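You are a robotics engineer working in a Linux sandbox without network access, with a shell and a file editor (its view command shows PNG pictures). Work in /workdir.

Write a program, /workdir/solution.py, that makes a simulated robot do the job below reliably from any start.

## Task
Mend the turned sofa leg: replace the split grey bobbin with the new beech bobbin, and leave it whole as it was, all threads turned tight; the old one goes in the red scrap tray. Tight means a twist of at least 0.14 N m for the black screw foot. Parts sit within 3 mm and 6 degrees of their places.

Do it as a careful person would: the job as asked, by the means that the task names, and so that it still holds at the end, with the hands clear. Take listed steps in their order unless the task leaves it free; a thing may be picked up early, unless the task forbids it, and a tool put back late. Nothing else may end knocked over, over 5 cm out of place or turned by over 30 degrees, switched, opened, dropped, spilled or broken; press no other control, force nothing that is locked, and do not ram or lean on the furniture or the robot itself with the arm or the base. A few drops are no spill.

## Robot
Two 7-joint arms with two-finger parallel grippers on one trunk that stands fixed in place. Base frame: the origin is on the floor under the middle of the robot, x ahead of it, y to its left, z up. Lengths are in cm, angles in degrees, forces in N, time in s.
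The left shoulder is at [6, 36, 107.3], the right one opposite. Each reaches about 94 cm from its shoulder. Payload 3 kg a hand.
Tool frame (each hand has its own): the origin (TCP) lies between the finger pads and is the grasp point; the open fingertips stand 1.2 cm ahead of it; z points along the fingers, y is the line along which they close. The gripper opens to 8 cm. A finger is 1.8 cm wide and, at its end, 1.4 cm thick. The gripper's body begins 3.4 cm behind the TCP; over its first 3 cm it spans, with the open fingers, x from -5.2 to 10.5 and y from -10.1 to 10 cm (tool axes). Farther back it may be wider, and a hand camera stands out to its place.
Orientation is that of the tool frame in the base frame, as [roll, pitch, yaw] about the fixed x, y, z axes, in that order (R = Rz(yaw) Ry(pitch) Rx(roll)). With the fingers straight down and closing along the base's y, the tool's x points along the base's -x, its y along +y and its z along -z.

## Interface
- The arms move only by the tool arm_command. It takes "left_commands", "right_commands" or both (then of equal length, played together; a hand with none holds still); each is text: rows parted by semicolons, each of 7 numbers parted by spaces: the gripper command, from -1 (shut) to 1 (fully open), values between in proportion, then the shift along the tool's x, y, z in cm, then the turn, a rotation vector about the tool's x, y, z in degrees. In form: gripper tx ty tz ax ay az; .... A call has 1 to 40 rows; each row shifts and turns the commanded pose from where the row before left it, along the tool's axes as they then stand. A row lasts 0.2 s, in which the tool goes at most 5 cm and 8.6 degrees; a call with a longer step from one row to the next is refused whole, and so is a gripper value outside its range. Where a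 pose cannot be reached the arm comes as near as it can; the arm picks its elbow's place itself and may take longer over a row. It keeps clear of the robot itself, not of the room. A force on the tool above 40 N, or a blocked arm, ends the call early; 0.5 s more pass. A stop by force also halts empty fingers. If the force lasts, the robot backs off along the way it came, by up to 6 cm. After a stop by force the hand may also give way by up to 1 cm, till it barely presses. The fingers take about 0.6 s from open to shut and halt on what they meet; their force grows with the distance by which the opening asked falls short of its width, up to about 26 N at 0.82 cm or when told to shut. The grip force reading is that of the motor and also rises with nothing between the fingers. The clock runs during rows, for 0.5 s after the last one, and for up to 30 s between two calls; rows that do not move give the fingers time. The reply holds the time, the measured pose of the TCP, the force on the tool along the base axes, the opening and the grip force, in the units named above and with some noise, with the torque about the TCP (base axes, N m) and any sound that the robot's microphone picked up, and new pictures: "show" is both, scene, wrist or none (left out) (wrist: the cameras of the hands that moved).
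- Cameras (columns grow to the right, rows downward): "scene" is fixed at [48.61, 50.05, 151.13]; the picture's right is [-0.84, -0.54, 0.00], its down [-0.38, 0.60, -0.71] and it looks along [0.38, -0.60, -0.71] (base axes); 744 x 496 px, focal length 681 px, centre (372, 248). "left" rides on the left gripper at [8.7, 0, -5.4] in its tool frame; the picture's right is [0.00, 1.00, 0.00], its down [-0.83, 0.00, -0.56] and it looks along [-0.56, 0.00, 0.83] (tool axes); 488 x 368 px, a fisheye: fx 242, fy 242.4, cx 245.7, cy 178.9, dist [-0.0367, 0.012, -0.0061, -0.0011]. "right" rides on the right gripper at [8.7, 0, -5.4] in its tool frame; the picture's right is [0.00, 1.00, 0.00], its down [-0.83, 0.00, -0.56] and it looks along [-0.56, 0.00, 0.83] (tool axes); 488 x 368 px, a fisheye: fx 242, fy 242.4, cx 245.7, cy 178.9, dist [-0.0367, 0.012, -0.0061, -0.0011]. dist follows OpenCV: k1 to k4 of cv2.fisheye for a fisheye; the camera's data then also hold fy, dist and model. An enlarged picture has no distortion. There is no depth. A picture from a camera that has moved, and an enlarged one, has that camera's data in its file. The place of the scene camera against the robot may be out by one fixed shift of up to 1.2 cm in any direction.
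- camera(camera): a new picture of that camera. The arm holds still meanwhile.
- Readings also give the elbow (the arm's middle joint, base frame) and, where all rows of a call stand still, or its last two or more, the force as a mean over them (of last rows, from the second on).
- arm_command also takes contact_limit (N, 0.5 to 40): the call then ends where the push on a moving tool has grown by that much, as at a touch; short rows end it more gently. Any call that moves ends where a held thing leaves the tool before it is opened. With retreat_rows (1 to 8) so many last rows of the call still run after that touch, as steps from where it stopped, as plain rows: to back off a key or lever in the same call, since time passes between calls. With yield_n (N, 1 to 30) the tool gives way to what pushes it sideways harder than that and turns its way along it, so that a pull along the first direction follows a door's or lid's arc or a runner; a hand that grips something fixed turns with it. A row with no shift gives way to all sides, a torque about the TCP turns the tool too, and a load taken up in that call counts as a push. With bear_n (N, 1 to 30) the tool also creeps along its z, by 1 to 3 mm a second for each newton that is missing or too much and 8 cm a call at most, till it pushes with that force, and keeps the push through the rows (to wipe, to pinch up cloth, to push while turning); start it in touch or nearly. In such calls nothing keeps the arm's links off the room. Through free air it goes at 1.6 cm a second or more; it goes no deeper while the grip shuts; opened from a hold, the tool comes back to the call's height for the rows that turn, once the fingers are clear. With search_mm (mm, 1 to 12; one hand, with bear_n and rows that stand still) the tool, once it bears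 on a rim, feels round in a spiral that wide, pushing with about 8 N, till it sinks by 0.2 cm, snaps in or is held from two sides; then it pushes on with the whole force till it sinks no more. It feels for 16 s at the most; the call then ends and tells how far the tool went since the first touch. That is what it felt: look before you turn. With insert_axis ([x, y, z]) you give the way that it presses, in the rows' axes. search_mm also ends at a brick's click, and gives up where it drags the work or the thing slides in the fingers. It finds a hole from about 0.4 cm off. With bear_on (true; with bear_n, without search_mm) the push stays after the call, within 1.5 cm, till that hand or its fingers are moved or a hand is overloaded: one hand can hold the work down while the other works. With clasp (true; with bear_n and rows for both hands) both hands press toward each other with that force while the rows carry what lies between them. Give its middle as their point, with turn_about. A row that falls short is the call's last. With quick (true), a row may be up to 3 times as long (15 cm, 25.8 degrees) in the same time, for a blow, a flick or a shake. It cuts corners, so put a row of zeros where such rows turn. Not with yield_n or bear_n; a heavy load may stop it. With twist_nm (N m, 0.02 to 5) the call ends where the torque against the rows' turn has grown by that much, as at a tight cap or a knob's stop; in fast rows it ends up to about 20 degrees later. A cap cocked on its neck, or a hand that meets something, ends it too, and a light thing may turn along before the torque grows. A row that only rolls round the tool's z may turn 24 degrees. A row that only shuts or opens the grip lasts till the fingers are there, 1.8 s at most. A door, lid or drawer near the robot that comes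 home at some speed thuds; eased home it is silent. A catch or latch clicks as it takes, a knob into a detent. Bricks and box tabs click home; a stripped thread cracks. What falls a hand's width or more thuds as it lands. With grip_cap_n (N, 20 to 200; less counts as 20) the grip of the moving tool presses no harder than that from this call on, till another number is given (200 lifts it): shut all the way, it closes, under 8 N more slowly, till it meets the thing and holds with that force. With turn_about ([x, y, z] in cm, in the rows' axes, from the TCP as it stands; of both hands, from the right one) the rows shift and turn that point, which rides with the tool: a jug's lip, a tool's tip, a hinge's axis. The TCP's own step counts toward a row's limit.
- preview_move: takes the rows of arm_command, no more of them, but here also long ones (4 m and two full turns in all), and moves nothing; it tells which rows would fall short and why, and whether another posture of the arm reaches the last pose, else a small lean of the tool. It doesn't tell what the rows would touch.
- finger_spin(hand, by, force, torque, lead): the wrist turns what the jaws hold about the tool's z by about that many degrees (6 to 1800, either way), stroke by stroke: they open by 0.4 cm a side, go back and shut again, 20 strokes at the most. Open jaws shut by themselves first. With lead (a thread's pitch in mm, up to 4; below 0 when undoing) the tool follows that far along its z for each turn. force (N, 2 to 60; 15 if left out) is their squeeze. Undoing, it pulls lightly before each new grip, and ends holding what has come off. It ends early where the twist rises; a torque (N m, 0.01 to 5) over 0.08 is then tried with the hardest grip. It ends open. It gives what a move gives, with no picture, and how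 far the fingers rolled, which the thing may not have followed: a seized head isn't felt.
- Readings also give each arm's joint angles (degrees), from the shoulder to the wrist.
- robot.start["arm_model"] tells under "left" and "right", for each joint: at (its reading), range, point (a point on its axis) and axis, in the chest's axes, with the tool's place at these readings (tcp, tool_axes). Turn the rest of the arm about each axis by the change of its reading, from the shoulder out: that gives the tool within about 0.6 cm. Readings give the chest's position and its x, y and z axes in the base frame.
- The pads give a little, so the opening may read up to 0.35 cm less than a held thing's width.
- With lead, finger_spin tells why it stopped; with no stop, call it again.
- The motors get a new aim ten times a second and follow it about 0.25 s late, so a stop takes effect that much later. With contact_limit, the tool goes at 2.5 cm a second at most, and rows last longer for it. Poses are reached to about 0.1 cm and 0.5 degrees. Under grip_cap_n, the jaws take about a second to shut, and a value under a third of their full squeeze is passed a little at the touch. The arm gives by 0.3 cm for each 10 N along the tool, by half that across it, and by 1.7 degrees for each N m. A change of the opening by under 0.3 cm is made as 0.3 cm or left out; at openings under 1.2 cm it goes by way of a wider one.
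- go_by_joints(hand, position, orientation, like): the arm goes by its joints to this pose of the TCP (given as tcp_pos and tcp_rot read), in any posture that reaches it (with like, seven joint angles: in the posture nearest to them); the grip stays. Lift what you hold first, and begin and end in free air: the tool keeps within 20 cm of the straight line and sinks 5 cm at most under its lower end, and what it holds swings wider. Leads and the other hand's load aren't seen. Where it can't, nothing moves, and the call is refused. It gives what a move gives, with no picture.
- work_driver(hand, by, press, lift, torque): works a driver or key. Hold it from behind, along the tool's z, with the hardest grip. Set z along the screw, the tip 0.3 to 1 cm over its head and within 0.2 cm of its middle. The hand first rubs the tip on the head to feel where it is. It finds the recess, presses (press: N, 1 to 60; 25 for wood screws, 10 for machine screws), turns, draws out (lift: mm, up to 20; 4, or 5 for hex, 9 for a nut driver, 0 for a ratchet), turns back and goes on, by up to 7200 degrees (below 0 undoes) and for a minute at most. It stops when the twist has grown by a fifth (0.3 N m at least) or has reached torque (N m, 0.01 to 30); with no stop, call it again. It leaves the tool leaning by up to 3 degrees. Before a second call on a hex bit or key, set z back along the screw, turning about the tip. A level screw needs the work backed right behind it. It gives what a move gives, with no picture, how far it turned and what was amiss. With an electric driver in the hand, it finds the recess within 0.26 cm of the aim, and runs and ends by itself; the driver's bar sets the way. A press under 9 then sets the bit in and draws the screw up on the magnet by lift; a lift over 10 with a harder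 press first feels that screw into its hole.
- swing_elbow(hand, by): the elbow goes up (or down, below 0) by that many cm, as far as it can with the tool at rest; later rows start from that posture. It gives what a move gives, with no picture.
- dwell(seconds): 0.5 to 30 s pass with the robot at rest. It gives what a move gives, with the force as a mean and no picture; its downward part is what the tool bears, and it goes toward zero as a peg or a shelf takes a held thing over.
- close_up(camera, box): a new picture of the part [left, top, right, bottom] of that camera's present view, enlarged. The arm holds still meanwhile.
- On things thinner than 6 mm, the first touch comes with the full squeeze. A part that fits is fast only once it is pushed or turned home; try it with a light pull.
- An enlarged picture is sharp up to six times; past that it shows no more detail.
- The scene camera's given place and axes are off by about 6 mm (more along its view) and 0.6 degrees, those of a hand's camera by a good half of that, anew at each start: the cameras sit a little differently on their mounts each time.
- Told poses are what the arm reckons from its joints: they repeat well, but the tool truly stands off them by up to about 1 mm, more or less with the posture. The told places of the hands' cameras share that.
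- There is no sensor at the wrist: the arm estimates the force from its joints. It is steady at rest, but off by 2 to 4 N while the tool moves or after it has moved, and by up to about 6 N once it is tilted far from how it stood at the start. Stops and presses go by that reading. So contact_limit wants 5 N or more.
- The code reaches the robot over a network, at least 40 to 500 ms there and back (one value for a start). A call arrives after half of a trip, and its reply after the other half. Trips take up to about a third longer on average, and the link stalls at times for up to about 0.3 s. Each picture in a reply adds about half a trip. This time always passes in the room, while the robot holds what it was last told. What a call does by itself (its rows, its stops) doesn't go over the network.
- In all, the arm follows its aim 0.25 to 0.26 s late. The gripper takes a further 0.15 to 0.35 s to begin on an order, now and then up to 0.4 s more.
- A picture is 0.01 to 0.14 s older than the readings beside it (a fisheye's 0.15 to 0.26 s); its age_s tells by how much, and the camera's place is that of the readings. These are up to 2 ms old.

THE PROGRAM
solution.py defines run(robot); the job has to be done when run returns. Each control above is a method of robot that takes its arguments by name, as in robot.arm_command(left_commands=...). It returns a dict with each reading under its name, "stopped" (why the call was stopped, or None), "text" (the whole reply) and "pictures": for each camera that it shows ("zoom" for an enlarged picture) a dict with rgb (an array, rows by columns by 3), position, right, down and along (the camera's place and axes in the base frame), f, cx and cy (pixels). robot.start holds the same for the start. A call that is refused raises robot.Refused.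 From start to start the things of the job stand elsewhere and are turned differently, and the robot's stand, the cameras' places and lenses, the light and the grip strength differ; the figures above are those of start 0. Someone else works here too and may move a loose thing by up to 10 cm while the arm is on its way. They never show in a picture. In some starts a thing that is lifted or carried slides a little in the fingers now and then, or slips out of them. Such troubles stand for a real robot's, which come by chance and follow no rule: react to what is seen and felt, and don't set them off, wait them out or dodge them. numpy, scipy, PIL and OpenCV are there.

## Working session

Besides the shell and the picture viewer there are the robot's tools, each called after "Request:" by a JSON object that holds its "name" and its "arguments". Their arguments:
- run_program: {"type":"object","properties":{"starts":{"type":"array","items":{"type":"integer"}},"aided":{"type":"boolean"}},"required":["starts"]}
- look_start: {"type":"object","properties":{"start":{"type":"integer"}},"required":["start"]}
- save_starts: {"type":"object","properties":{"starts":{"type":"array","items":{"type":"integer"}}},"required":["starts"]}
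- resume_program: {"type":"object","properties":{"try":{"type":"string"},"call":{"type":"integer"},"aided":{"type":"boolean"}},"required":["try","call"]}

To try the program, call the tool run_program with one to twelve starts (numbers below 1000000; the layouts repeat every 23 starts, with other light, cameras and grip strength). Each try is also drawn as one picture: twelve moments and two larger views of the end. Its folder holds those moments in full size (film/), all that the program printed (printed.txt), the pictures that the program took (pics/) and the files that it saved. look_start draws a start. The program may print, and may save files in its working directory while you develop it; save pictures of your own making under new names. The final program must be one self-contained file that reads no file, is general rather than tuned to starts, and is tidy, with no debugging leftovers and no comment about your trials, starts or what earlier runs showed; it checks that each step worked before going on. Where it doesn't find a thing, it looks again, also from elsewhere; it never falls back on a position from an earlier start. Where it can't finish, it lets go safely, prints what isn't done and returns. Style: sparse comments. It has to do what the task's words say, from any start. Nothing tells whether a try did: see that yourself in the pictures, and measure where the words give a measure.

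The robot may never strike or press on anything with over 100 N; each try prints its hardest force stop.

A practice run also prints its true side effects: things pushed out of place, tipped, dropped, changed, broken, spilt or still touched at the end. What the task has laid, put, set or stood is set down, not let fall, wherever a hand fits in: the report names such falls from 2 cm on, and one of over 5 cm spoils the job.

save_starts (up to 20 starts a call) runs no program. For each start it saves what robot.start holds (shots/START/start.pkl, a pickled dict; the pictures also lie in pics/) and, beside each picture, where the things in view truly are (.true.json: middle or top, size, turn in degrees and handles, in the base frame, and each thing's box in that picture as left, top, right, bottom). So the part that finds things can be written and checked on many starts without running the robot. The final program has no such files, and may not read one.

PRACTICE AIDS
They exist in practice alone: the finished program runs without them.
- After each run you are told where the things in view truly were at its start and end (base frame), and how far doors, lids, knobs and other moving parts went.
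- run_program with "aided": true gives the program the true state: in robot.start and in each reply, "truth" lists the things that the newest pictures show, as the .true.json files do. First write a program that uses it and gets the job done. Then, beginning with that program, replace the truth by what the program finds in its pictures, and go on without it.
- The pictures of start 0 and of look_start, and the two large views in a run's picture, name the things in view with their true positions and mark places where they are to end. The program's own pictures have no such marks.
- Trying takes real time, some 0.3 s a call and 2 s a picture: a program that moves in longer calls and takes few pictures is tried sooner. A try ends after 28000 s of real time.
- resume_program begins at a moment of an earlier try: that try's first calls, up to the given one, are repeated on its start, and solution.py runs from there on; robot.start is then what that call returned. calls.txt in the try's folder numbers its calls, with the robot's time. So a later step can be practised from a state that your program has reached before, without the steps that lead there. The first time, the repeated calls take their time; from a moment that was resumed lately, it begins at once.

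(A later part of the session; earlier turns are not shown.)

```bash
cd /workdir && cat src/a_head.py src/f_arm.py src/g_plan.py
```

```text
"""Mends the turned sofa leg: takes it apart, swaps the split bobbin for the new one and rebuilds it."""
from contextlib import suppress
from dataclasses import dataclass, field, replace
from functools import cached_property, partial
from itertools import chain, product, repeat

import cv2
import numpy as np
from scipy.optimize import differential_evolution
from scipy.spatial.transform import Rotation

UP = np.array([0.0, 0.0, 1.0])
TABLE = 73.0
TRAY_FLOOR, TRAY_RIM, TRAY_HALF = 73.4, 75.8, 5.0
PLATE_TOP, PLATE_HALF, PLINTH_HALF = 73.5, (3.3, 5.8), (2.9, 3.8)
STACK_BASE, ROD_TOP, ROD_RADIUS = 74.8, 84.1, 0.4


class Trouble(Exception):
    """A step did not work and may be tried again."""


def turn(axis, degrees):
    return Rotation.from_rotvec(np.asarray(axis, float) * degrees, degrees=True).as_matrix()


def heading(degrees):
    return np.array([np.cos(np.radians(degrees)), np.sin(np.radians(degrees)), 0.0])


def unit(v):
    return v / (np.linalg.norm(v, axis=-1, keepdims=True) + 1e-12)


def angle_between(a, b):
    return np.degrees(np.arccos(np.clip(unit(a) @ unit(b), -1, 1)))


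def at_height(point, z):
    return np.array([point[0], point[1], z])


def apart(a, b):
    return float(np.hypot(a[0] - b[0], a[1] - b[1]))


def grid(xs, ys, zs=(0.0,)):
    return np.stack(np.meshgrid(xs, ys, zs, indexing="ij"), -1).reshape(-1, 3)


# ---------------------------------------------------------------- one arm

class Arm:
    REACH, WRIST_BACK, WRIST_ASIDE, UPPER_ARM, FOREARM = 71.9, 20.7, 8.8, 32.66, 39.28

    def __init__(self, robot, side):
        self.robot, self.side, self.sign = robot, side, 1 if side == "left" else -1
        self.shoulder = np.array([6.0, 36.0 * self.sign, 107.3])
        self.lens = robot.start["pictures"][side]
        self.mount, self.calibrated = NOMINAL_MOUNT, False
        self.held, self.offset, self.held_axis, self.ready = None, None, None, False
        self.read(robot.start)
        self.opening = min(self.width, 8.0)
        self.adopt_reading()
        self.home = Pose(np.array([37.0, 38.0 * self.sign, 104.0]), 0.0)

    def read(self, reply):
        def reading(name):
            return np.array(reply[f"{self.side}_{name}"], float)

        self.tcp, self.width, self.joints = reading("tcp_pos"), float(reading("grip_width")), reading("joint angles")
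        self.axes = Rotation.from_euler("xyz", reading("tcp_rot"), degrees=True).as_matrix()
        self.stopped = reply.get("stopped")

    def adopt_reading(self):
        """Takes the measured pose as the commanded one."""
        x, y, z = self.axes.T
        az = np.degrees(np.arctan2(*np.cross(y, z)[1::-1]))
        middle = self.outward(self.tcp) + self.sign * (180 + self.joints[6])
        az += 360 * round((middle - az) / 360)
        self.pose = Pose(self.tcp, az, np.degrees(np.arcsin(z @ heading(az))), -np.degrees(np.arcsin(y[2])))
        self.aim = (self.tcp, self.axes)

    def outward(self, point):
        return float(np.degrees(np.arctan2(*(point - self.shoulder)[1::-1])))

    def slack(self, pose):
        """How far a pose is from the limits of the arm's stretch, wrist bend and wrist roll, in cm or the like."""
        axes = pose.axes
        v = (pose.tcp - self.shoulder) @ axes - [0, 0, self.WRIST_BACK]
        aside = np.hypot(v[0], v[1]) - self.WRIST_ASIDE
        span = np.hypot(aside, v[2])
        cosine = (span ** 2 + self.FOREARM ** 2 - self.UPPER_ARM ** 2) / (2 * span * self.FOREARM)
        bend = np.degrees(np.arctan2(aside, v[2]) - np.arccos(min(cosine, 1))) - 12.1
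        roll = self.sign * np.degrees(np.arctan2(v[1], v[0]))
        roll += 360 * round((self.sign * (pose.az - self.outward(pose.tcp)) - roll) / 360)
        return min(self.REACH - span, (bend + 33) / 4, (roll + 29) / 6, (299 - roll) / 6)

    def send(self, rows, **options):
        for first in range(0, len(rows), 40):
            text = "; ".join(" ".join(f"{v:.4f}" for v in row) for row in rows[first:first + 40])
            self.read(self.robot.arm_command(**{f"{self.side}_commands": text}, **options))
            if self.stopped:
                self.adopt_reading()
                break
        stopped = self.stopped
        if self.held and stopped and "left the tool" in stopped:
            self.jaws(0)
        if self.held and self.width < 0.5:
            part, self.held = self.held, None
            part.where, part.centre = "lost", self.tcp
            raise Trouble(f"the {part.name} slipped out of the fingers")
        return not stopped

    def row(self, shift=(0, 0, 0), spin=(0, 0, 0)):
        return [np.clip(self.opening / 4 - 1, -1, 1), *shift, *spin]

    def rows_through(self, poses, stride):
        rows = []
        for goal in poses:
            for pose in self.pose.steps_to(goal, stride):
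                (tcp, axes), new_axes = self.aim, pose.axes
                spin = Rotation.from_matrix(axes.T @ new_axes).as_rotvec(degrees=True)
                count = int(np.linalg.norm(spin) / 8.5) + 1
                for k in range(count):
                    turned = axes @ turn(spin, k / count)
                    rows.append(self.row((pose.tcp - tcp) @ turned / count, spin / count))
                self.aim = (pose.tcp, new_axes)
            self.pose = goal
        return rows

    def go(self, *poses, stride=3.0, rest=0, **options):
        """Moves through the poses; False if the move was stopped."""
        return self.send(self.rows_through(poses, stride) + [self.row()] * rest, **options)

    def must_go(self, *poses, **options):
        if not self.go(*poses, **options) or np.linalg.norm(self.tcp - poses[-1].tcp) > 1.0:
            self.adopt_reading()
            raise Trouble(f"the {self.side} arm did not get where it should")

    def settle(self, pose, tolerance=0.05):
        """Brings the measured place onto the pose; later moves keep that correction."""
        for _ in range(4):
            if np.linalg.norm((pose.tcp - self.tcp) * [1, 1, 0.5]) < tolerance:
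                break
            self.aim = (self.tcp, self.aim[1])
            self.must_go(pose, rest=1)
        self.pose, self.aim = replace(self.pose, tcp=pose.tcp), (pose.tcp, self.aim[1])

    def straighten(self):
        """Goes home by the joints, into the usual posture."""
        angles = Rotation.from_matrix(self.home.axes).as_euler("xyz", degrees=True)
        self.read(self.robot.go_by_joints(hand=self.side, position=self.home.tcp.tolist(), orientation=angles.tolist(),
                                          like=[0, -20, 0, 140, 0, 60, -180]))
        self.adopt_reading()

    def lower(self, height, stride=0.5, limit=6):
        """Goes straight down until a touch; returns how far above the height it stopped."""
        for _ in range(3):
            before = self.tcp[2]
            if self.go(self.pose.moved((height - self.tcp[2]) * UP), stride=stride, contact_limit=limit):
                return 0.0
            if before - self.tcp[2] < 0.25 or self.tcp[2] - height < 0.3:
                break
            self.go(self.pose.moved(0.1 * UP), rest=1)
        return max(self.tcp[2] - height, 0.0)

    def feel_in(self):
        """Presses straight down, feeling round for a way in, until the held part sinks no more."""
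        self.send([self.row()] * 2, bear_n=8, search_mm=6, insert_axis=(-UP @ self.axes).tolist())
        self.adopt_reading()

    def wheel(self):
        """Rolls the held part along the table, between the pads, till it will right itself."""
        axis = self.axes @ self.held_axis
        way = -unit(at_height(axis, 0)) * self.held.radius * np.radians(angle_between(axis, UP) - 20)
        self.go(self.pose.moved(way), stride=0.2, bear_n=12, insert_axis=(-UP @ self.axes).tolist())
        self.adopt_reading()

    def jaw_row(self, opening):
        self.opening = opening
        return [self.row()]

    def jaws(self, opening):
        self.send(self.jaw_row(opening))

    def take(self, part, grip, ready=True):
        self.held, self.ready, part.where = part, ready, "hand"
        self.offset, self.held_axis = (part.centre - grip.tcp) @ grip.axes, part.axis @ grip.axes

    def release(self, opening):
        part, self.held = self.held, None
        part.where, part.centre, part.axis = "lost", self.tcp + self.axes @ self.offset, self.axes @ self.held_axis
        self.jaws(opening)

    def spin(self, **options):
        """Turns what lies between the jaws; True if the twist rose to the torque."""
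        self.read(self.robot.finger_spin(hand=self.side, **options))
        self.opening = self.width
        self.adopt_reading()
        return "twist" in (self.stopped or "")

    def twist_rows(self, degrees):
        """Rows that turn an upright hand anticlockwise as seen from above."""
        count = int(abs(degrees) / 23.9) + 1
        self.pose = replace(self.pose, az=self.pose.az + degrees)
        self.aim = (self.aim[0], self.aim[1] @ turn(UP, -degrees))
        return [self.row(spin=(0, 0, -degrees / count))] * count

    def load_points(self, pose):
        if not self.held:
            return np.zeros((0, 3))
        skin = np.vstack([self.held.skin[::3], self.held.skin[::5] * [0.3, 0.3, 1]])
        return pose.tcp + (self.offset + skin @ axes_along(self.held_axis).T) @ pose.axes.T

    def look(self, centre, radius, hide_hand=True):
        """An enlarged picture of a ball of space."""
        local = (centre - self.tcp - self.axes @ self.mount[0]) @ (self.mount[1] @ self.axes.T).T
        aside = np.hypot(*local[:2]) + 1e-9
        middle = [self.lens["cx"], self.lens["cy"]] + self.lens["f"] * np.arctan2(aside, local[2]) * local[:2] / aside
        half = self.lens["f"] * np.arctan2(radius, np.linalg.norm(local))
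        size = np.array(self.lens["rgb"].shape[1::-1])
        middle = np.clip(middle, 20, size - 20)
        box = np.r_[np.maximum(middle - half, 0), np.minimum(middle + half, size)].round().astype(int).tolist()
        view = View(self.robot.close_up(camera=self.side, box=box)["pictures"]["zoom"], self.tcp, self.mount)
        if hide_hand:
            view.hide(np.vstack([finger_boxes(self.width), BODY_BOXES[:1]]), view.tcp, view.tool)
        return view


# ---------------------------------------------------------------- choosing poses

RING_TILT, LEAST_TILT, MOST_TILT, SAFE_LEAN = 40.0, -30.0, 44.0, 35.0
TIP_GAP, ENOUGH_ROOM, LEAST_ROOM = 0.2, 1.2, 0.3


def opening_for(part):
    return 2 * part.radius + 1.3


def grip_pose(part, centre, axis, az, tilt, roll=0.0, back=0.0, rise=0.0):
    """The open hand about a resting part, its fingertips no lower than what the part rests on."""
    pose = Pose(centre - (back + 0.1 * np.sign(tilt)) * heading(az), az, tilt, roll)
    across = pose.axes[:, 1]
    upward = UP - across[2] * across
    sunk = centre[2] - part.rest_height(axis) + TIP_GAP - pose.fingers(opening_for(part))[:, 2].min()
    return pose.moved((max(sunk, 0.2) + rise) * upward / upward[2])


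def room_for(arm, pose, opening, blocks, least=-np.inf):
    """The smaller of the arm's slack and the hand's clearance; exact only down to the least that is of use."""
    room = min(ENOUGH_ROOM, arm.slack(pose), arm.slack(pose.moved(5 * UP)))
    if room >= least:
        room = min(room, clearance(pose.fingers(opening), blocks))
    if room >= least:
        body = pose.body()
        room = min(room, clearance(body, blocks), 3 * (body[:, 2].min() - TABLE))
    return room


def best_pose(options, opening, blocks, least=LEAST_ROOM):
    """Of (cost, arm, pose) options the one with most room for its cost, as (arm, pose), or None."""
    best, best_score = None, -np.inf
    for cost, arm, pose in sorted(options, key=lambda option: option[0]):
        if ENOUGH_ROOM - cost <= best_score:
            break
        room = room_for(arm, pose, opening, blocks, max(least, best_score + cost))
        if room >= least and room - cost > best_score:
            best, best_score = (arm, pose), room - cost
    return best


def swings(arm, point, tilt):
    """Azimuths for the hand at a point, each with a cost."""
    span = range(-20, 290, 10) if tilt < 26 else range(-24, 67, 6)
    return [(0.004 * abs(swing), arm.outward(point) + arm.sign * swing) for swing in span]


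def working_grips(arms, part, centre):
    """Grips from which a standing part can go straight onto the rod."""
    tilt = RING_TILT if part.bored else 0.0
    return [(cost + 0.4 * rank, arm, grip_pose(part, centre, UP, az, tilt))
            for rank, arm in enumerate(arms) for cost, az in swings(arm, centre, tilt)]


def standing_tilt(part, axis):
    """For a part's axis in the hand: the tilt of the hand that stands it up best, and the lean that is left."""
    tilts = np.arange(LEAST_TILT, MOST_TILT + 1)
    cosines = np.sin(np.radians(tilts)) * axis[0] - np.cos(np.radians(tilts)) * axis[2]
    cosines = abs(cosines) if part.reversible else cosines
    return tilts[cosines.argmax()], np.degrees(np.arccos(min(cosines.max(), 1)))


def bite(part, pose):
    """How far inside the rims of both pads the part's widest points lie."""
    x, y, z = ((part.centre - pose.tcp + part.skin @ axes_along(part.axis).T) @ pose.axes).T
    inside = np.min([0.9 - abs(x), 1.2 - z, z + 0.6], 0)
    return min((inside - 6 * (side.max() - side)).max() for side in (y, -y))


def any_grip(arms, part, blocks):
    """A grip on a part that is hard to reach or does not stand, to set it down better: (arm, pose), or None."""
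    def pose_of(arm, x):
        return grip_pose(part, part.centre, part.axis, arm.outward(part.centre) + arm.sign * x[0], *x[1:])

    def fault(x, arm):
        pose = pose_of(arm, x)
        if arm.slack(pose) < 0 or (pose.tilt > 26 and x[0] > 70):
            return 1000 + abs(pose.tilt) / 50 - min(arm.slack(pose), 0)
        axis, room = part.axis @ pose.axes, room_for(arm, pose, opening_for(part), blocks)
        skew = np.degrees(np.arcsin(min(abs(axis[1]), 1)))
        lean = standing_tilt(part, axis)[1]
        return (0.02 * min(skew, 25) + 0.015 * max(lean - 10, 0) + 1.5 * (lean > SAFE_LEAN) + 0.001 * x[0]
                - 2 * min(bite(part, pose), 0.6) - room + 100 * max(LEAST_ROOM + 0.05 - room, 0))

    bounds = [(-26, 70), (0, MOST_TILT)] if part.stands() else [(-26, 296), (LEAST_TILT, MOST_TILT)]
    bounds += [(-14, 14), (-0.3, 0.9), (0, 0.6)]
    found = [(differential_evolution(fault, bounds, (arm,), popsize=12, maxiter=60, tol=0, polish=False), arm)
             for arm in arms]
    return best_pose([(result.fun, arm, pose_of(arm, result.x)) for result, arm in found if result.fun < 1000],
                     opening_for(part), blocks)


def set_down_poses(arm, spot, tilts):
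    """Poses that rest the held part on a spot; the first tilt is liked best."""
    options = []
    for tilt in tilts:
        level = Pose(spot, 0.0, tilt)
        under_part = arm.held.rest_height(level.axes @ arm.held_axis) - (level.axes @ arm.offset)[2]
        height = spot[2] + max(under_part, spot[2] + TIP_GAP - level.fingers(0)[:, 2].min())
        for cost, az in swings(arm, spot, tilt):
            pose = Pose(spot, az, tilt)
            pose = replace(pose, tcp=at_height(spot - pose.axes @ arm.offset, height))
            options.append((cost + 0.08 * abs(tilt - tilts[0]), arm, pose))
    return options


def free_spots(bench, radius):
    """Free places on the table, best first: near the leg, but well off other things and the table's edges."""
    spots = bench.leg + grid(np.arange(-22, 11, 1.5), np.arange(-19, 23, 1.5), [TABLE])
    blocks = bench.blocks()
    if bench.tray is not None:
        blocks = np.vstack([blocks, block(bench.tray, TRAY_RIM, (TRAY_HALF, TRAY_HALF), bench.tray_yaw)])
    gap, inside = gaps(spots, blocks).min(1) - radius, bench.inside(spots) - radius
    cost = 0.1 * np.linalg.norm((spots - bench.leg)[:, :2], axis=1) + np.maximum(4 - gap, 0) + np.maximum(6 - inside, 0)
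    return [spots[k] for k in np.argsort(cost) if gap[k] > 1.2 and inside[k] > 2]


def route(arm, goal):
    """Poses from where the hand is to the goal; wide turns are made on the spot, with the hand upright."""
    start = arm.pose
    near = at_height(arm.shoulder + 66 * heading(arm.outward(goal.tcp)), max(start.tcp[2], goal.tcp[2]))
    ways = [[Pose(place, start.az), Pose(place, goal.az)] for place in (start.tcp, goal.tcp, near)]
    if abs(goal.az - start.az) < 70 or max(abs(start.tilt), abs(goal.tilt)) < 5:
        ways.insert(0, [])
    routes = [[start] + [p for a, b in zip([start, *way], [*way, goal]) for p in a.steps_to(b, 2.5)] for way in ways]
    enough = min(LEAST_ROOM, arm.slack(start), arm.slack(goal)) - 0.2
    return max(routes, key=lambda poses: min(enough, *map(arm.slack, poses)))


def viewpoint(arm, target, eyes):
    """A pose that has the target in view from the first of the eyes that the arm can reach."""
    def worth(option):
        rank, pose = option
        aside = angle_between(pose.axes @ arm.mount[1][2], target - pose.tcp - pose.axes @ arm.mount[0])
        return 3 * min(arm.slack(pose), 1.5) - 0.1 * max(aside - 15, 0) - 0.3 * rank

    poses = [(rank + swing / 40 + abs(tilt - 34) / 50, Pose(eye, arm.outward(eye) + arm.sign * swing, tilt))
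             for rank, eye in enumerate(eyes) for swing in (0, 30, 60) for tilt in (34, MOST_TILT, 25, 15, 0)]
    return max(((rank, p.moved(-p.axes @ arm.mount[0])) for rank, p in poses), key=worth)[1]


def slant_eyes(target, bearings):
    return [target + 13 * heading(bearing) + 15 * UP for bearing in bearings]
```

```bash
cd /workdir && cat src/h_job.py
```

```text
# ---------------------------------------------------------------- the job

STROKE, THREAD_PITCH, TIGHT_TORQUE = 290.0, 0.125, 0.3
HOVER, STAND_OFF = 4.2, 3.3


class Job:
    def __init__(self, robot):
        self.robot = robot
        self.right, self.left = Arm(robot, "right"), Arm(robot, "left")
        self.arm = self.right
        self.new, self.stack = leg_parts()
        self.old, self.foot = self.stack[0], self.stack[-1]
        self.bench = Bench([self.new, *self.stack])
        self.strokes, self.tight_height = 0, None

    def steps(self):
        return [("find the leg, the tray and the new bobbin", self.survey),
                *((f"take off the {p.name}", partial(self.bring, p, "table")) for p in self.stack[:0:-1]),
                ("put the split bobbin into the tray", partial(self.bring, self.old, "tray")),
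                *((f"put on the {p.name}", partial(self.bring, p, "leg")) for p in [self.new, *self.stack[1:]]),
                ("turn the foot tight", self.tighten)]

    def bring(self, part, goal):
        for _ in range(12):
            if part.where == goal:
                return
            self.advance(part, goal)
        raise Trouble(f"the {part.name} is not yet where it belongs")

    def advance(self, part, goal):
        if part.where == "lost":
            self.search(part)
        elif part.where == "leg" and part.bored:
            self.lift_off(part)
        elif part.where == "leg":
            self.unscrew()
        elif part.where != "hand":
            self.pick_up(part)
        elif goal == "tray":
            self.scrap(part)
        elif goal == "table" or not self.arm.ready:
            self.park(part)
        elif part.bored:
            self.thread(part)
        else:
            self.screw_on()

    # moving about and looking

    def travel(self, goal, rest=0):
        """Goes over all that is in the way, to the goal or to a safe height above it."""
        arm, blocks = self.arm, self.bench.blocks()
        if abs(arm.joints[4]) > 80:
            arm.go(replace(arm.pose, tcp=at_height(arm.tcp, 102)))
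            arm.straighten()
        arm.aim = (arm.tcp, arm.axes)
        poses = route(arm, goal)
        width = arm.width if arm.held else max(arm.width, arm.opening)
        heights = np.array([p.tcp[2] + max(lift_needed(np.vstack([p.hand(width), arm.load_points(p)]), blocks, 1.5), 0)
                            for p in poses])
        heights = np.max([heights, np.r_[heights[1:], 0], np.r_[0, heights[:-1]]], 0)
        heights = np.minimum(np.maximum.accumulate(heights), np.maximum.accumulate(heights[::-1])[::-1])
        path = [replace(p, tcp=at_height(p.tcp, z)) for p, z in zip(poses, heights)]
        if heights[0] > arm.pose.tcp[2] + 1.5:
            arm.must_go(path[0])
        arm.must_go(*path, rest=rest)

    def go_to(self, goal, rest=0):
        self.travel(goal)
        self.arm.must_go(goal, rest=rest)

    def use(self, arm):
        if arm is not self.arm:
            self.travel(self.arm.home)
            self.arm = arm
        if not arm.calibrated:
            self.calibrate()

    def look(self, centre, radius):
        view = self.arm.look(centre, radius)
        view.hide(self.bench.leg_boxes(), self.bench.leg, np.eye(3))
        return view

    def aim_camera(self, eyes, target):
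        if not self.arm.held:
            self.arm.opening = 8.0
        self.travel(viewpoint(self.arm, target, eyes), rest=2)

    def look_down(self, point, height, radius):
        target, outward = at_height(point, TABLE + 1), heading(self.arm.outward(point))
        self.aim_camera([at_height(point, height) + shift * outward for shift in (0, -3, 3, -6, 6, -10, 10, -15)], target)
        return self.look(target, radius)

    def leg_pose(self, part, centre):
        arm, bench = self.arm, self.bench
        blocks = bench.blocks(without=[p for p in bench.parts if p.where == "leg"])
        beside = blocks[gaps(centre[None], blocks)[0] > 0]
        found = best_pose(working_grips([arm], part, centre), opening_for(part), beside)
        return found[1] if found else grip_pose(part, centre, UP, arm.outward(centre), RING_TILT)

    def calibrate(self):
        arm = self.arm
        for opening, tilt in ((3.5, 40), (3.0, 44), (4.0, 36), (3.5, 30)):
            arm.opening, arm.mount = opening, NOMINAL_MOUNT
            self.travel(Pose(at_height(self.bench.leg, 91.5), arm.outward(self.bench.leg), tilt), rest=2)
            mount, share = camera_mount(arm.look(arm.tcp, 4.2, hide_hand=False), arm.width)
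            if share > 0.6:
                arm.mount, arm.calibrated = mount, True
                return
        raise Trouble(f"the {arm.side} camera does not show the fingers")

    def survey(self):
        bench, arm = self.bench, self.right
        self.left.must_go(self.left.home)
        arm.must_go(Pose(np.array([54.0, -18.0, 103.0]), 10.0))
        for spot in ([70, -3, TABLE], [70, -13, TABLE], [70, 8, TABLE], [76, -3, TABLE]):
            arm.must_go(viewpoint(arm, np.array(spot), [at_height(spot, 108) - [4, 0, 0]]), rest=2)
            view = arm.look(np.array(spot), 24)
            bench.leg = find_plate(view, spot, 24)
            if bench.leg is not None:
                break
        else:
            raise Trouble("the leg is not in sight")
        bench.stack_up(self.stack)
        bench.tray, bench.tray_yaw = find_tray(view, bench, spot, 26) or (None, 0.0)
        self.use(arm)
        self.measure_leg()
        self.tight_height = self.height_on_rod(self.foot, self.foot.centre) or self.foot.centre[2]
        if bench.tray is None:
            self.locate_tray()
        seen = sight_anywhere(view, self.new, bench, spot, 24, [UP])
        if not (seen and self.examine(self.new, seen.centre)):
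            self.search(self.new)

    def measure_leg(self):
        arm, bench, foot = self.arm, self.bench, self.foot
        for attempt in range(4):
            self.go_to(Pose(at_height(bench.leg, 88.5 + attempt), arm.outward(bench.leg) - 8 * attempt, RING_TILT), 2)
            seen = sight_near(arm.look(foot.centre, 4.5), foot, foot.centre, 2.2, (0.3, 0.3, 0.1, 0, 0, 0))
            if seen:
                bench.leg = at_height(seen.centre, 0)
                bench.stack_up(self.stack)
                if attempt:
                    return
        raise Trouble("the foot is not in sight on the leg")

    def sweep(self, first):
        """Places to look from, nearest first."""
        spots = self.bench.leg + grid([-16, -6, 5], [-15, -5, 5, 15])
        return [first, *sorted(spots, key=lambda spot: apart(spot, first))]

    def locate_tray(self):
        bench = self.bench
        for spot in self.sweep(bench.leg if bench.tray is None else bench.tray):
            view = self.look_down(spot - 4 * heading(self.arm.outward(spot)), 102, 18)
            found = find_tray(view, bench, spot, 18)
            if found:
                bench.tray, bench.tray_yaw = found
                return view
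        raise Trouble("the tray is not in sight")

    def search(self, part):
        """Looks for a part on the rod and all over the table."""
        bench = self.bench
        last, seat = bench.leg if part.centre is None else part.centre, bench.seat(part)
        height = self.height_on_rod(part, seat)
        if height:
            part.where, part.centre, part.axis = "leg", seat if part.bored else at_height(seat, height), UP
            return
        for spot in self.sweep(last):
            seen = sight_anywhere(self.look_down(spot, 102, 15), part, bench, spot, 15, MAIN_STANCES)
            if seen and self.examine(part, seen.centre):
                return
        raise Trouble(f"the {part.name} is nowhere to be seen")

    def height_on_rod(self, part, seat):
        """The height of the part's middle if it is on the rod at about that seat, else None."""
        if seat[2] > ROD_TOP + 1:
            return None
        self.aim_camera(slant_eyes(seat, self.arm.outward(seat) + np.array([180, 150, 210, 120, 240])), seat)
        seen = sight_on_axis(self.arm.look(seat, 6), part, seat, 0.3 if part.bored else 0.9)
        return seen and seen.centre[2]

    def examine(self, part, centre):
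        """Looks closely how a part lies: from above and, unless that tells all, along its axis."""
        leg, floor = self.bench.leg, self.bench.floor(centre)
        views = [self.look_down(centre, 94, 7)]
        seen = sight_closely(views, part, centre, floor)
        if seen and not (part.reversible and abs(seen.axis[2]) > 0.97):
            level = np.degrees(np.arctan2(seen.axis[1], seen.axis[0]))
            bearings = level + np.array([0, 180, 25, 205, -25, 155, 90, 270])
            self.aim_camera(slant_eyes(centre, [b for b in bearings if apart(centre + 6 * heading(b), leg) > 5]), centre)
            seen = sight_closely([*views, self.look(centre, 7)], part, seen.centre, floor)
        return self.note(part, seen)

    def note(self, part, seen):
        """Takes a sighting of a loose part as its place."""
        part.where = "lost"
        if seen and self.bench.inside(seen.centre) > -2:
            floor = self.bench.floor(seen.centre)
            axis = -seen.axis if part.reversible and seen.axis[2] < 0 else seen.axis
            part.axis = UP * np.sign(axis[2]) if abs(axis[2]) > 0.97 else axis
            part.centre = at_height(seen.centre, floor + part.rest_height(part.axis))
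            part.where = "tray" if floor == TRAY_FLOOR else "table"
        return part.where != "lost"

    def look_round(self):
        """Makes sure of all that is loose."""
        self.locate_tray()
        for part in self.bench.parts:
            if part.where == "table" and not self.examine(part, part.centre):
                self.search(part)

    # taking and leaving

    def grasp(self, part, pose, lift, ready=True):
        arm = self.arm
        if arm.lower(pose.tcp[2]) < 0.35:
            arm.settle(pose, 0.08)
            arm.jaws(0)
            if abs(arm.width - 2 * part.radius + 0.2) < 0.45 or (arm.width > 0.6 and not ready):
                arm.take(part, pose, ready)
                arm.must_go(pose.moved(lift * UP), stride=1.5)
                return
            arm.jaws(opening_for(part))
        arm.must_go(pose.moved(HOVER * UP))
        raise Trouble(f"the fingers missed the {part.name}")

    def lift_off(self, part):
        arm = self.arm
        pose = self.leg_pose(part, part.centre).moved(0.4 * UP * (part.centre[2] < STACK_BASE + 2))
        arm.opening = opening_for(part)
        self.travel(pose)
        self.grasp(part, pose, ROD_TOP + 1.5 - (part.centre[2] - part.height / 2))

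    def working_grip(self, part, centre, least=LEAST_ROOM):
        arms = [self.right, self.left] if part.bored else [self.right]
        return best_pose(working_grips(arms, part, centre), opening_for(part), self.bench.blocks(without=[part]), least)

    def pick_up(self, part):
        blocks = self.bench.blocks(without=[part])
        working = part.stands() and self.working_grip(part, part.centre)
        found = working or any_grip([self.right, self.left], part, blocks)
        if not found:
            part.where = "lost"
            raise Trouble(f"the {part.name} is out of reach")
        (arm, pose), before = found, part.centre
        self.use(arm)
        arm.opening = opening_for(part)
        self.go_to(pose.moved(HOVER * UP), rest=2)
        if self.note(part, sight_near(self.look(before, 5), part, before, 2.0)):
            pose = pose.moved(part.centre - before)
            if apart(before, part.centre) < 1.0 and room_for(arm, pose, arm.opening, blocks) > LEAST_ROOM - 0.1:
                arm.must_go(pose.moved(HOVER * UP - UP))
                self.grasp(part, pose, HOVER, ready=bool(working))

    def reserved_space(self, part):
        """Where the hand has yet to go: to the leg, to the tray and to the other parts on the table."""
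        bench = self.bench
        places = [(self.old, at_height(bench.leg, STACK_BASE + 1.25))]
        if self.old.where != "tray":
            places.append((self.old, at_height(bench.tray, TRAY_FLOOR + 1.25)))
        points = [grip_pose(p, c, UP, self.right.outward(c), RING_TILT).hand(opening_for(p)) for p, c in places]
        for other in bench.parts:
            found = other is not part and other.where == "table" and self.working_grip(other, other.centre)
            if found:
                points.append(found[1].hand(opening_for(other)))
        return np.vstack(points)

    def set_down(self, part, pose, opening, leeway, wheeled=False):
        """Lowers the held part till it rests, lets go and rises."""
        arm = self.arm
        self.travel(pose)
        if arm.lower(pose.tcp[2]) < leeway:
            if wheeled:
                arm.wheel()
            arm.release(opening)
        arm.go(pose.moved(HOVER * UP), rest=2)
        if arm.held:
            raise Trouble(f"something is in the way of the {part.name}")

    def park(self, part):
        """Stands the held part where it is easy to take; if this grip can't, lays it where the next one can."""
        arm, bench = self.arm, self.bench
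        tilt, lean = standing_tilt(part, arm.held_axis)
        wheeled, laid = lean > SAFE_LEAN and part.ball_shaped, lean > SAFE_LEAN and not part.ball_shaped
        if laid and lean < 90:
            tilt = min(np.arange(LEAST_TILT, RING_TILT), key=lambda t: abs(Pose(UP, 0, t).axes[2] @ arm.held_axis))
        blocks, reserved, spots = bench.blocks(), self.reserved_space(part), free_spots(bench, part.radius + 3 * wheeled)
        roomy = (s for s in spots if clearance(reserved, np.array([part_block(part, s + UP, UP)])) > 1)
        for least, spot in chain(zip(repeat(0.9), roomy), zip(repeat(LEAST_ROOM), spots)):
            handy = apart(spot, arm.shoulder) < 69 if laid else self.working_grip(part, spot + part.height / 2 * UP, least)
            found = handy and best_pose(set_down_poses(arm, spot, [tilt]), opening_for(part), blocks, least)
            if found:
                plain = arm.ready
                self.set_down(part, found[1], opening_for(part), 0.7 if plain else 1.5, wheeled)
                if not (plain and self.note(part, sight_near(self.look(part.centre, 5), part, part.centre, 1.5))):
                    self.examine(part, part.centre)
                return
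        raise Trouble(f"there is no room for the {part.name}")

    def scrap(self, part):
        arm, bench = self.arm, self.bench
        self.locate_tray()
        opening, middle = arm.width + 0.7, at_height(bench.tray, TRAY_FLOOR)
        tilts = standing_tilt(part, arm.held_axis)[0] - np.array([0, 5, 10, 20])
        options = [(cost + 0.1 * abs(shift).sum() + 2 * rise, arm, pose.moved(rise * UP))
                   for shift in grid([-0.8, 0, 0.8], [-0.8, 0, 0.8])
                   for cost, _, pose in set_down_poses(arm, middle + turn(UP, bench.tray_yaw) @ shift, tilts)
                   for rise in (0, 0.3, 0.6, 1.0)]
        found = best_pose(options, opening, bench.blocks(), 0.1)
        if found is None:
            arm.ready = False
            self.park(part)
            return
        self.set_down(part, found[1], opening, 1.2)
        self.locate_tray()
        self.examine(part, part.centre)

    # the rod

    def over_rod(self, part, az, tilt, back, height):
        """The pose that holds the mouth of the part's bore at a height over the rod's tip."""
        arm = self.arm
        pose = Pose(at_height(self.bench.leg, ROD_TOP + height) - back * heading(az), az, tilt)
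        return pose.moved(-pose.axes @ (arm.offset - part.height / 2 * arm.held_axis))

    def check_hold(self, part, most_lean):
        """Looks how the part sits in the fingers now."""
        arm = self.arm
        view = arm.look(arm.tcp + arm.axes @ arm.offset, 4)
        seen = sight_in_hand(view, part, arm.offset, arm.held_axis)
        if seen:
            arm.offset = (seen.centre - view.tcp) @ view.tool
            if angle_between(seen.axis, UP) > most_lean:
                arm.held_axis, arm.ready = seen.axis @ view.tool, False
        return arm.ready

    def thread(self, part):
        arm, bench = self.arm, self.bench
        seat = bench.seat(part)
        az = self.leg_pose(part, seat).az
        self.go_to(self.over_rod(part, az, RING_TILT, STAND_OFF, 0.9), rest=2)
        if not self.check_hold(part, 10):
            return
        above = self.over_rod(part, az, RING_TILT, 0, 0.5)
        arm.must_go(above.moved(0.4 * UP), above, stride=2, rest=1)
        if arm.lower(above.tcp[2] - 1.5, stride=0.2) > 0.15:
            arm.feel_in()
        depth = max(seat[2] - (above.axes @ arm.offset)[2], seat[2] - part.height / 2 + 1.6)
        entered = arm.tcp[2] < above.tcp[2] - 1.2 and apart(arm.tcp, above.tcp) < 1.0
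        if not entered or (arm.tcp[2] > depth + 0.4 and arm.lower(depth, limit=14) > 0.6):
            arm.ready = False
            arm.go(replace(arm.pose, tcp=at_height(arm.tcp, above.tcp[2] + 1)), stride=1)
            raise Trouble(f"the {part.name} did not go down the rod")
        arm.release(opening_for(part))
        part.where, part.centre, part.axis = "leg", seat, UP
        arm.go(replace(above, tcp=at_height(above.tcp, ROD_TOP + 3)))

    # the foot

    def foot_pose(self, swing):
        return grip_pose(self.foot, self.foot.centre, UP, self.right.outward(self.bench.leg) + 10 + swing, 0)

    def comes_free(self):
        """Pulls lightly; a foot that is on its thread stays down."""
        arm, start = self.arm, self.arm.pose
        before = arm.tcp[2]
        arm.go(start.moved(0.35 * UP), rest=2)
        rise = arm.tcp[2] - before
        if rise < 0.18:
            arm.go(start)
        return rise >= 0.18

    def reach_foot(self, swing):
        """Brings the open hand round the foot on the rod."""
        arm, pose, opening = self.right, self.foot_pose(swing), opening_for(self.foot)
        self.use(arm)
        if np.linalg.norm(arm.tcp - pose.tcp) < 1:
            arm.send(arm.jaw_row(opening) + arm.twist_rows(pose.az - arm.pose.az))
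        else:
            arm.opening = opening
            self.travel(pose)
            if arm.lower(pose.tcp[2]) > 0.35:
                raise Trouble("the fingers did not get round the foot")
        arm.settle(pose, 0.08)

    def unscrew(self):
        arm, foot = self.right, self.foot
        for _ in range(16):
            self.reach_foot(-STROKE)
            arm.jaws(0)
            if abs(arm.width - 2 * foot.radius + 0.1) > 0.4:
                arm.jaws(opening_for(foot))
                foot.where = "lost"
                raise Trouble("the fingers missed the foot")
            if arm.send(arm.twist_rows(STROKE)) and self.comes_free():
                arm.take(foot, self.foot_pose(0))
                arm.must_go(arm.pose.moved(2 * UP), stride=1, rest=2)
                return
            self.count_stroke(1)
        raise Trouble("the foot does not come off")

    def count_stroke(self, way):
        self.strokes += way
        self.foot.centre = self.foot.centre + way * THREAD_PITCH * STROKE / 360 * UP

    def screw_on(self):
        arm, foot = self.arm, self.foot
        az = self.foot_pose(0).az
        self.go_to(self.over_rod(foot, az, 0, 0, 2.0), rest=2)
        if not self.check_hold(foot, 4.5):
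            return
        above = self.over_rod(foot, az, 0, 0, 0.5)
        arm.must_go(above, rest=1)
        arm.settle(above, 0.04)
        arm.lower(above.tcp[2] - 1.2, stride=0.2, limit=5)
        arm.go(arm.pose.moved(-0.1 * UP))
        arm.send(arm.twist_rows(-STROKE))
        if self.comes_free():
            arm.must_go(arm.pose.moved(2 * UP), stride=1)
            arm.ready = False
            raise Trouble("the foot did not catch its thread")
        arm.release(opening_for(foot))
        foot.where, foot.centre, foot.axis = "leg", at_height(self.bench.leg, foot.centre[2]), UP

    def tighten(self):
        """Runs the foot down by nearly as many strokes as it came up, then turns it to the torque."""
        arm, foot = self.right, self.foot
        self.bring(foot, "leg")
        while self.strokes > 1:
            self.reach_foot(0)
            arm.send(arm.jaw_row(2 * foot.radius - 0.45) + arm.twist_rows(-STROKE))
            self.count_stroke(-1)
        self.reach_foot(-60)
        tight = any(arm.spin(by=720, lead=10 * THREAD_PITCH, force=20, torque=TIGHT_TORQUE) for _ in range(4))
        self.bench.stack_up([self.new, *self.stack[1:]])
        height = self.height_on_rod(foot, foot.centre)
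        if not tight or (height and height > self.tight_height + 0.35):
            foot.centre = at_height(foot.centre, height or foot.centre[2])
            self.unscrew()
            self.strokes = 0
            raise Trouble("the foot did not come down tight")

    def finish(self):
        """Puts down what is held and takes the hand away."""
        with suppress(Trouble, self.robot.Refused):
            if self.arm.held:
                self.park(self.arm.held)
        with suppress(Trouble, self.robot.Refused):
            if self.bench.leg is not None:
                self.travel(self.arm.home)


def run(robot):
    job = Job(robot)
    steps, troubles = job.steps(), 0
    while steps and troubles < 6:
        name, action = steps[0]
        try:
            if troubles in (2, 4) and action != job.survey:
                job.look_round()
            action()
            steps, troubles = steps[1:], 0
        except (Trouble, robot.Refused) as trouble:
            print(f"While trying to {name}: {trouble}")
            troubles += 1
    job.finish()
    print("Not done: " + "; ".join(name for name, _ in steps) if steps else "The leg is mended.")
```

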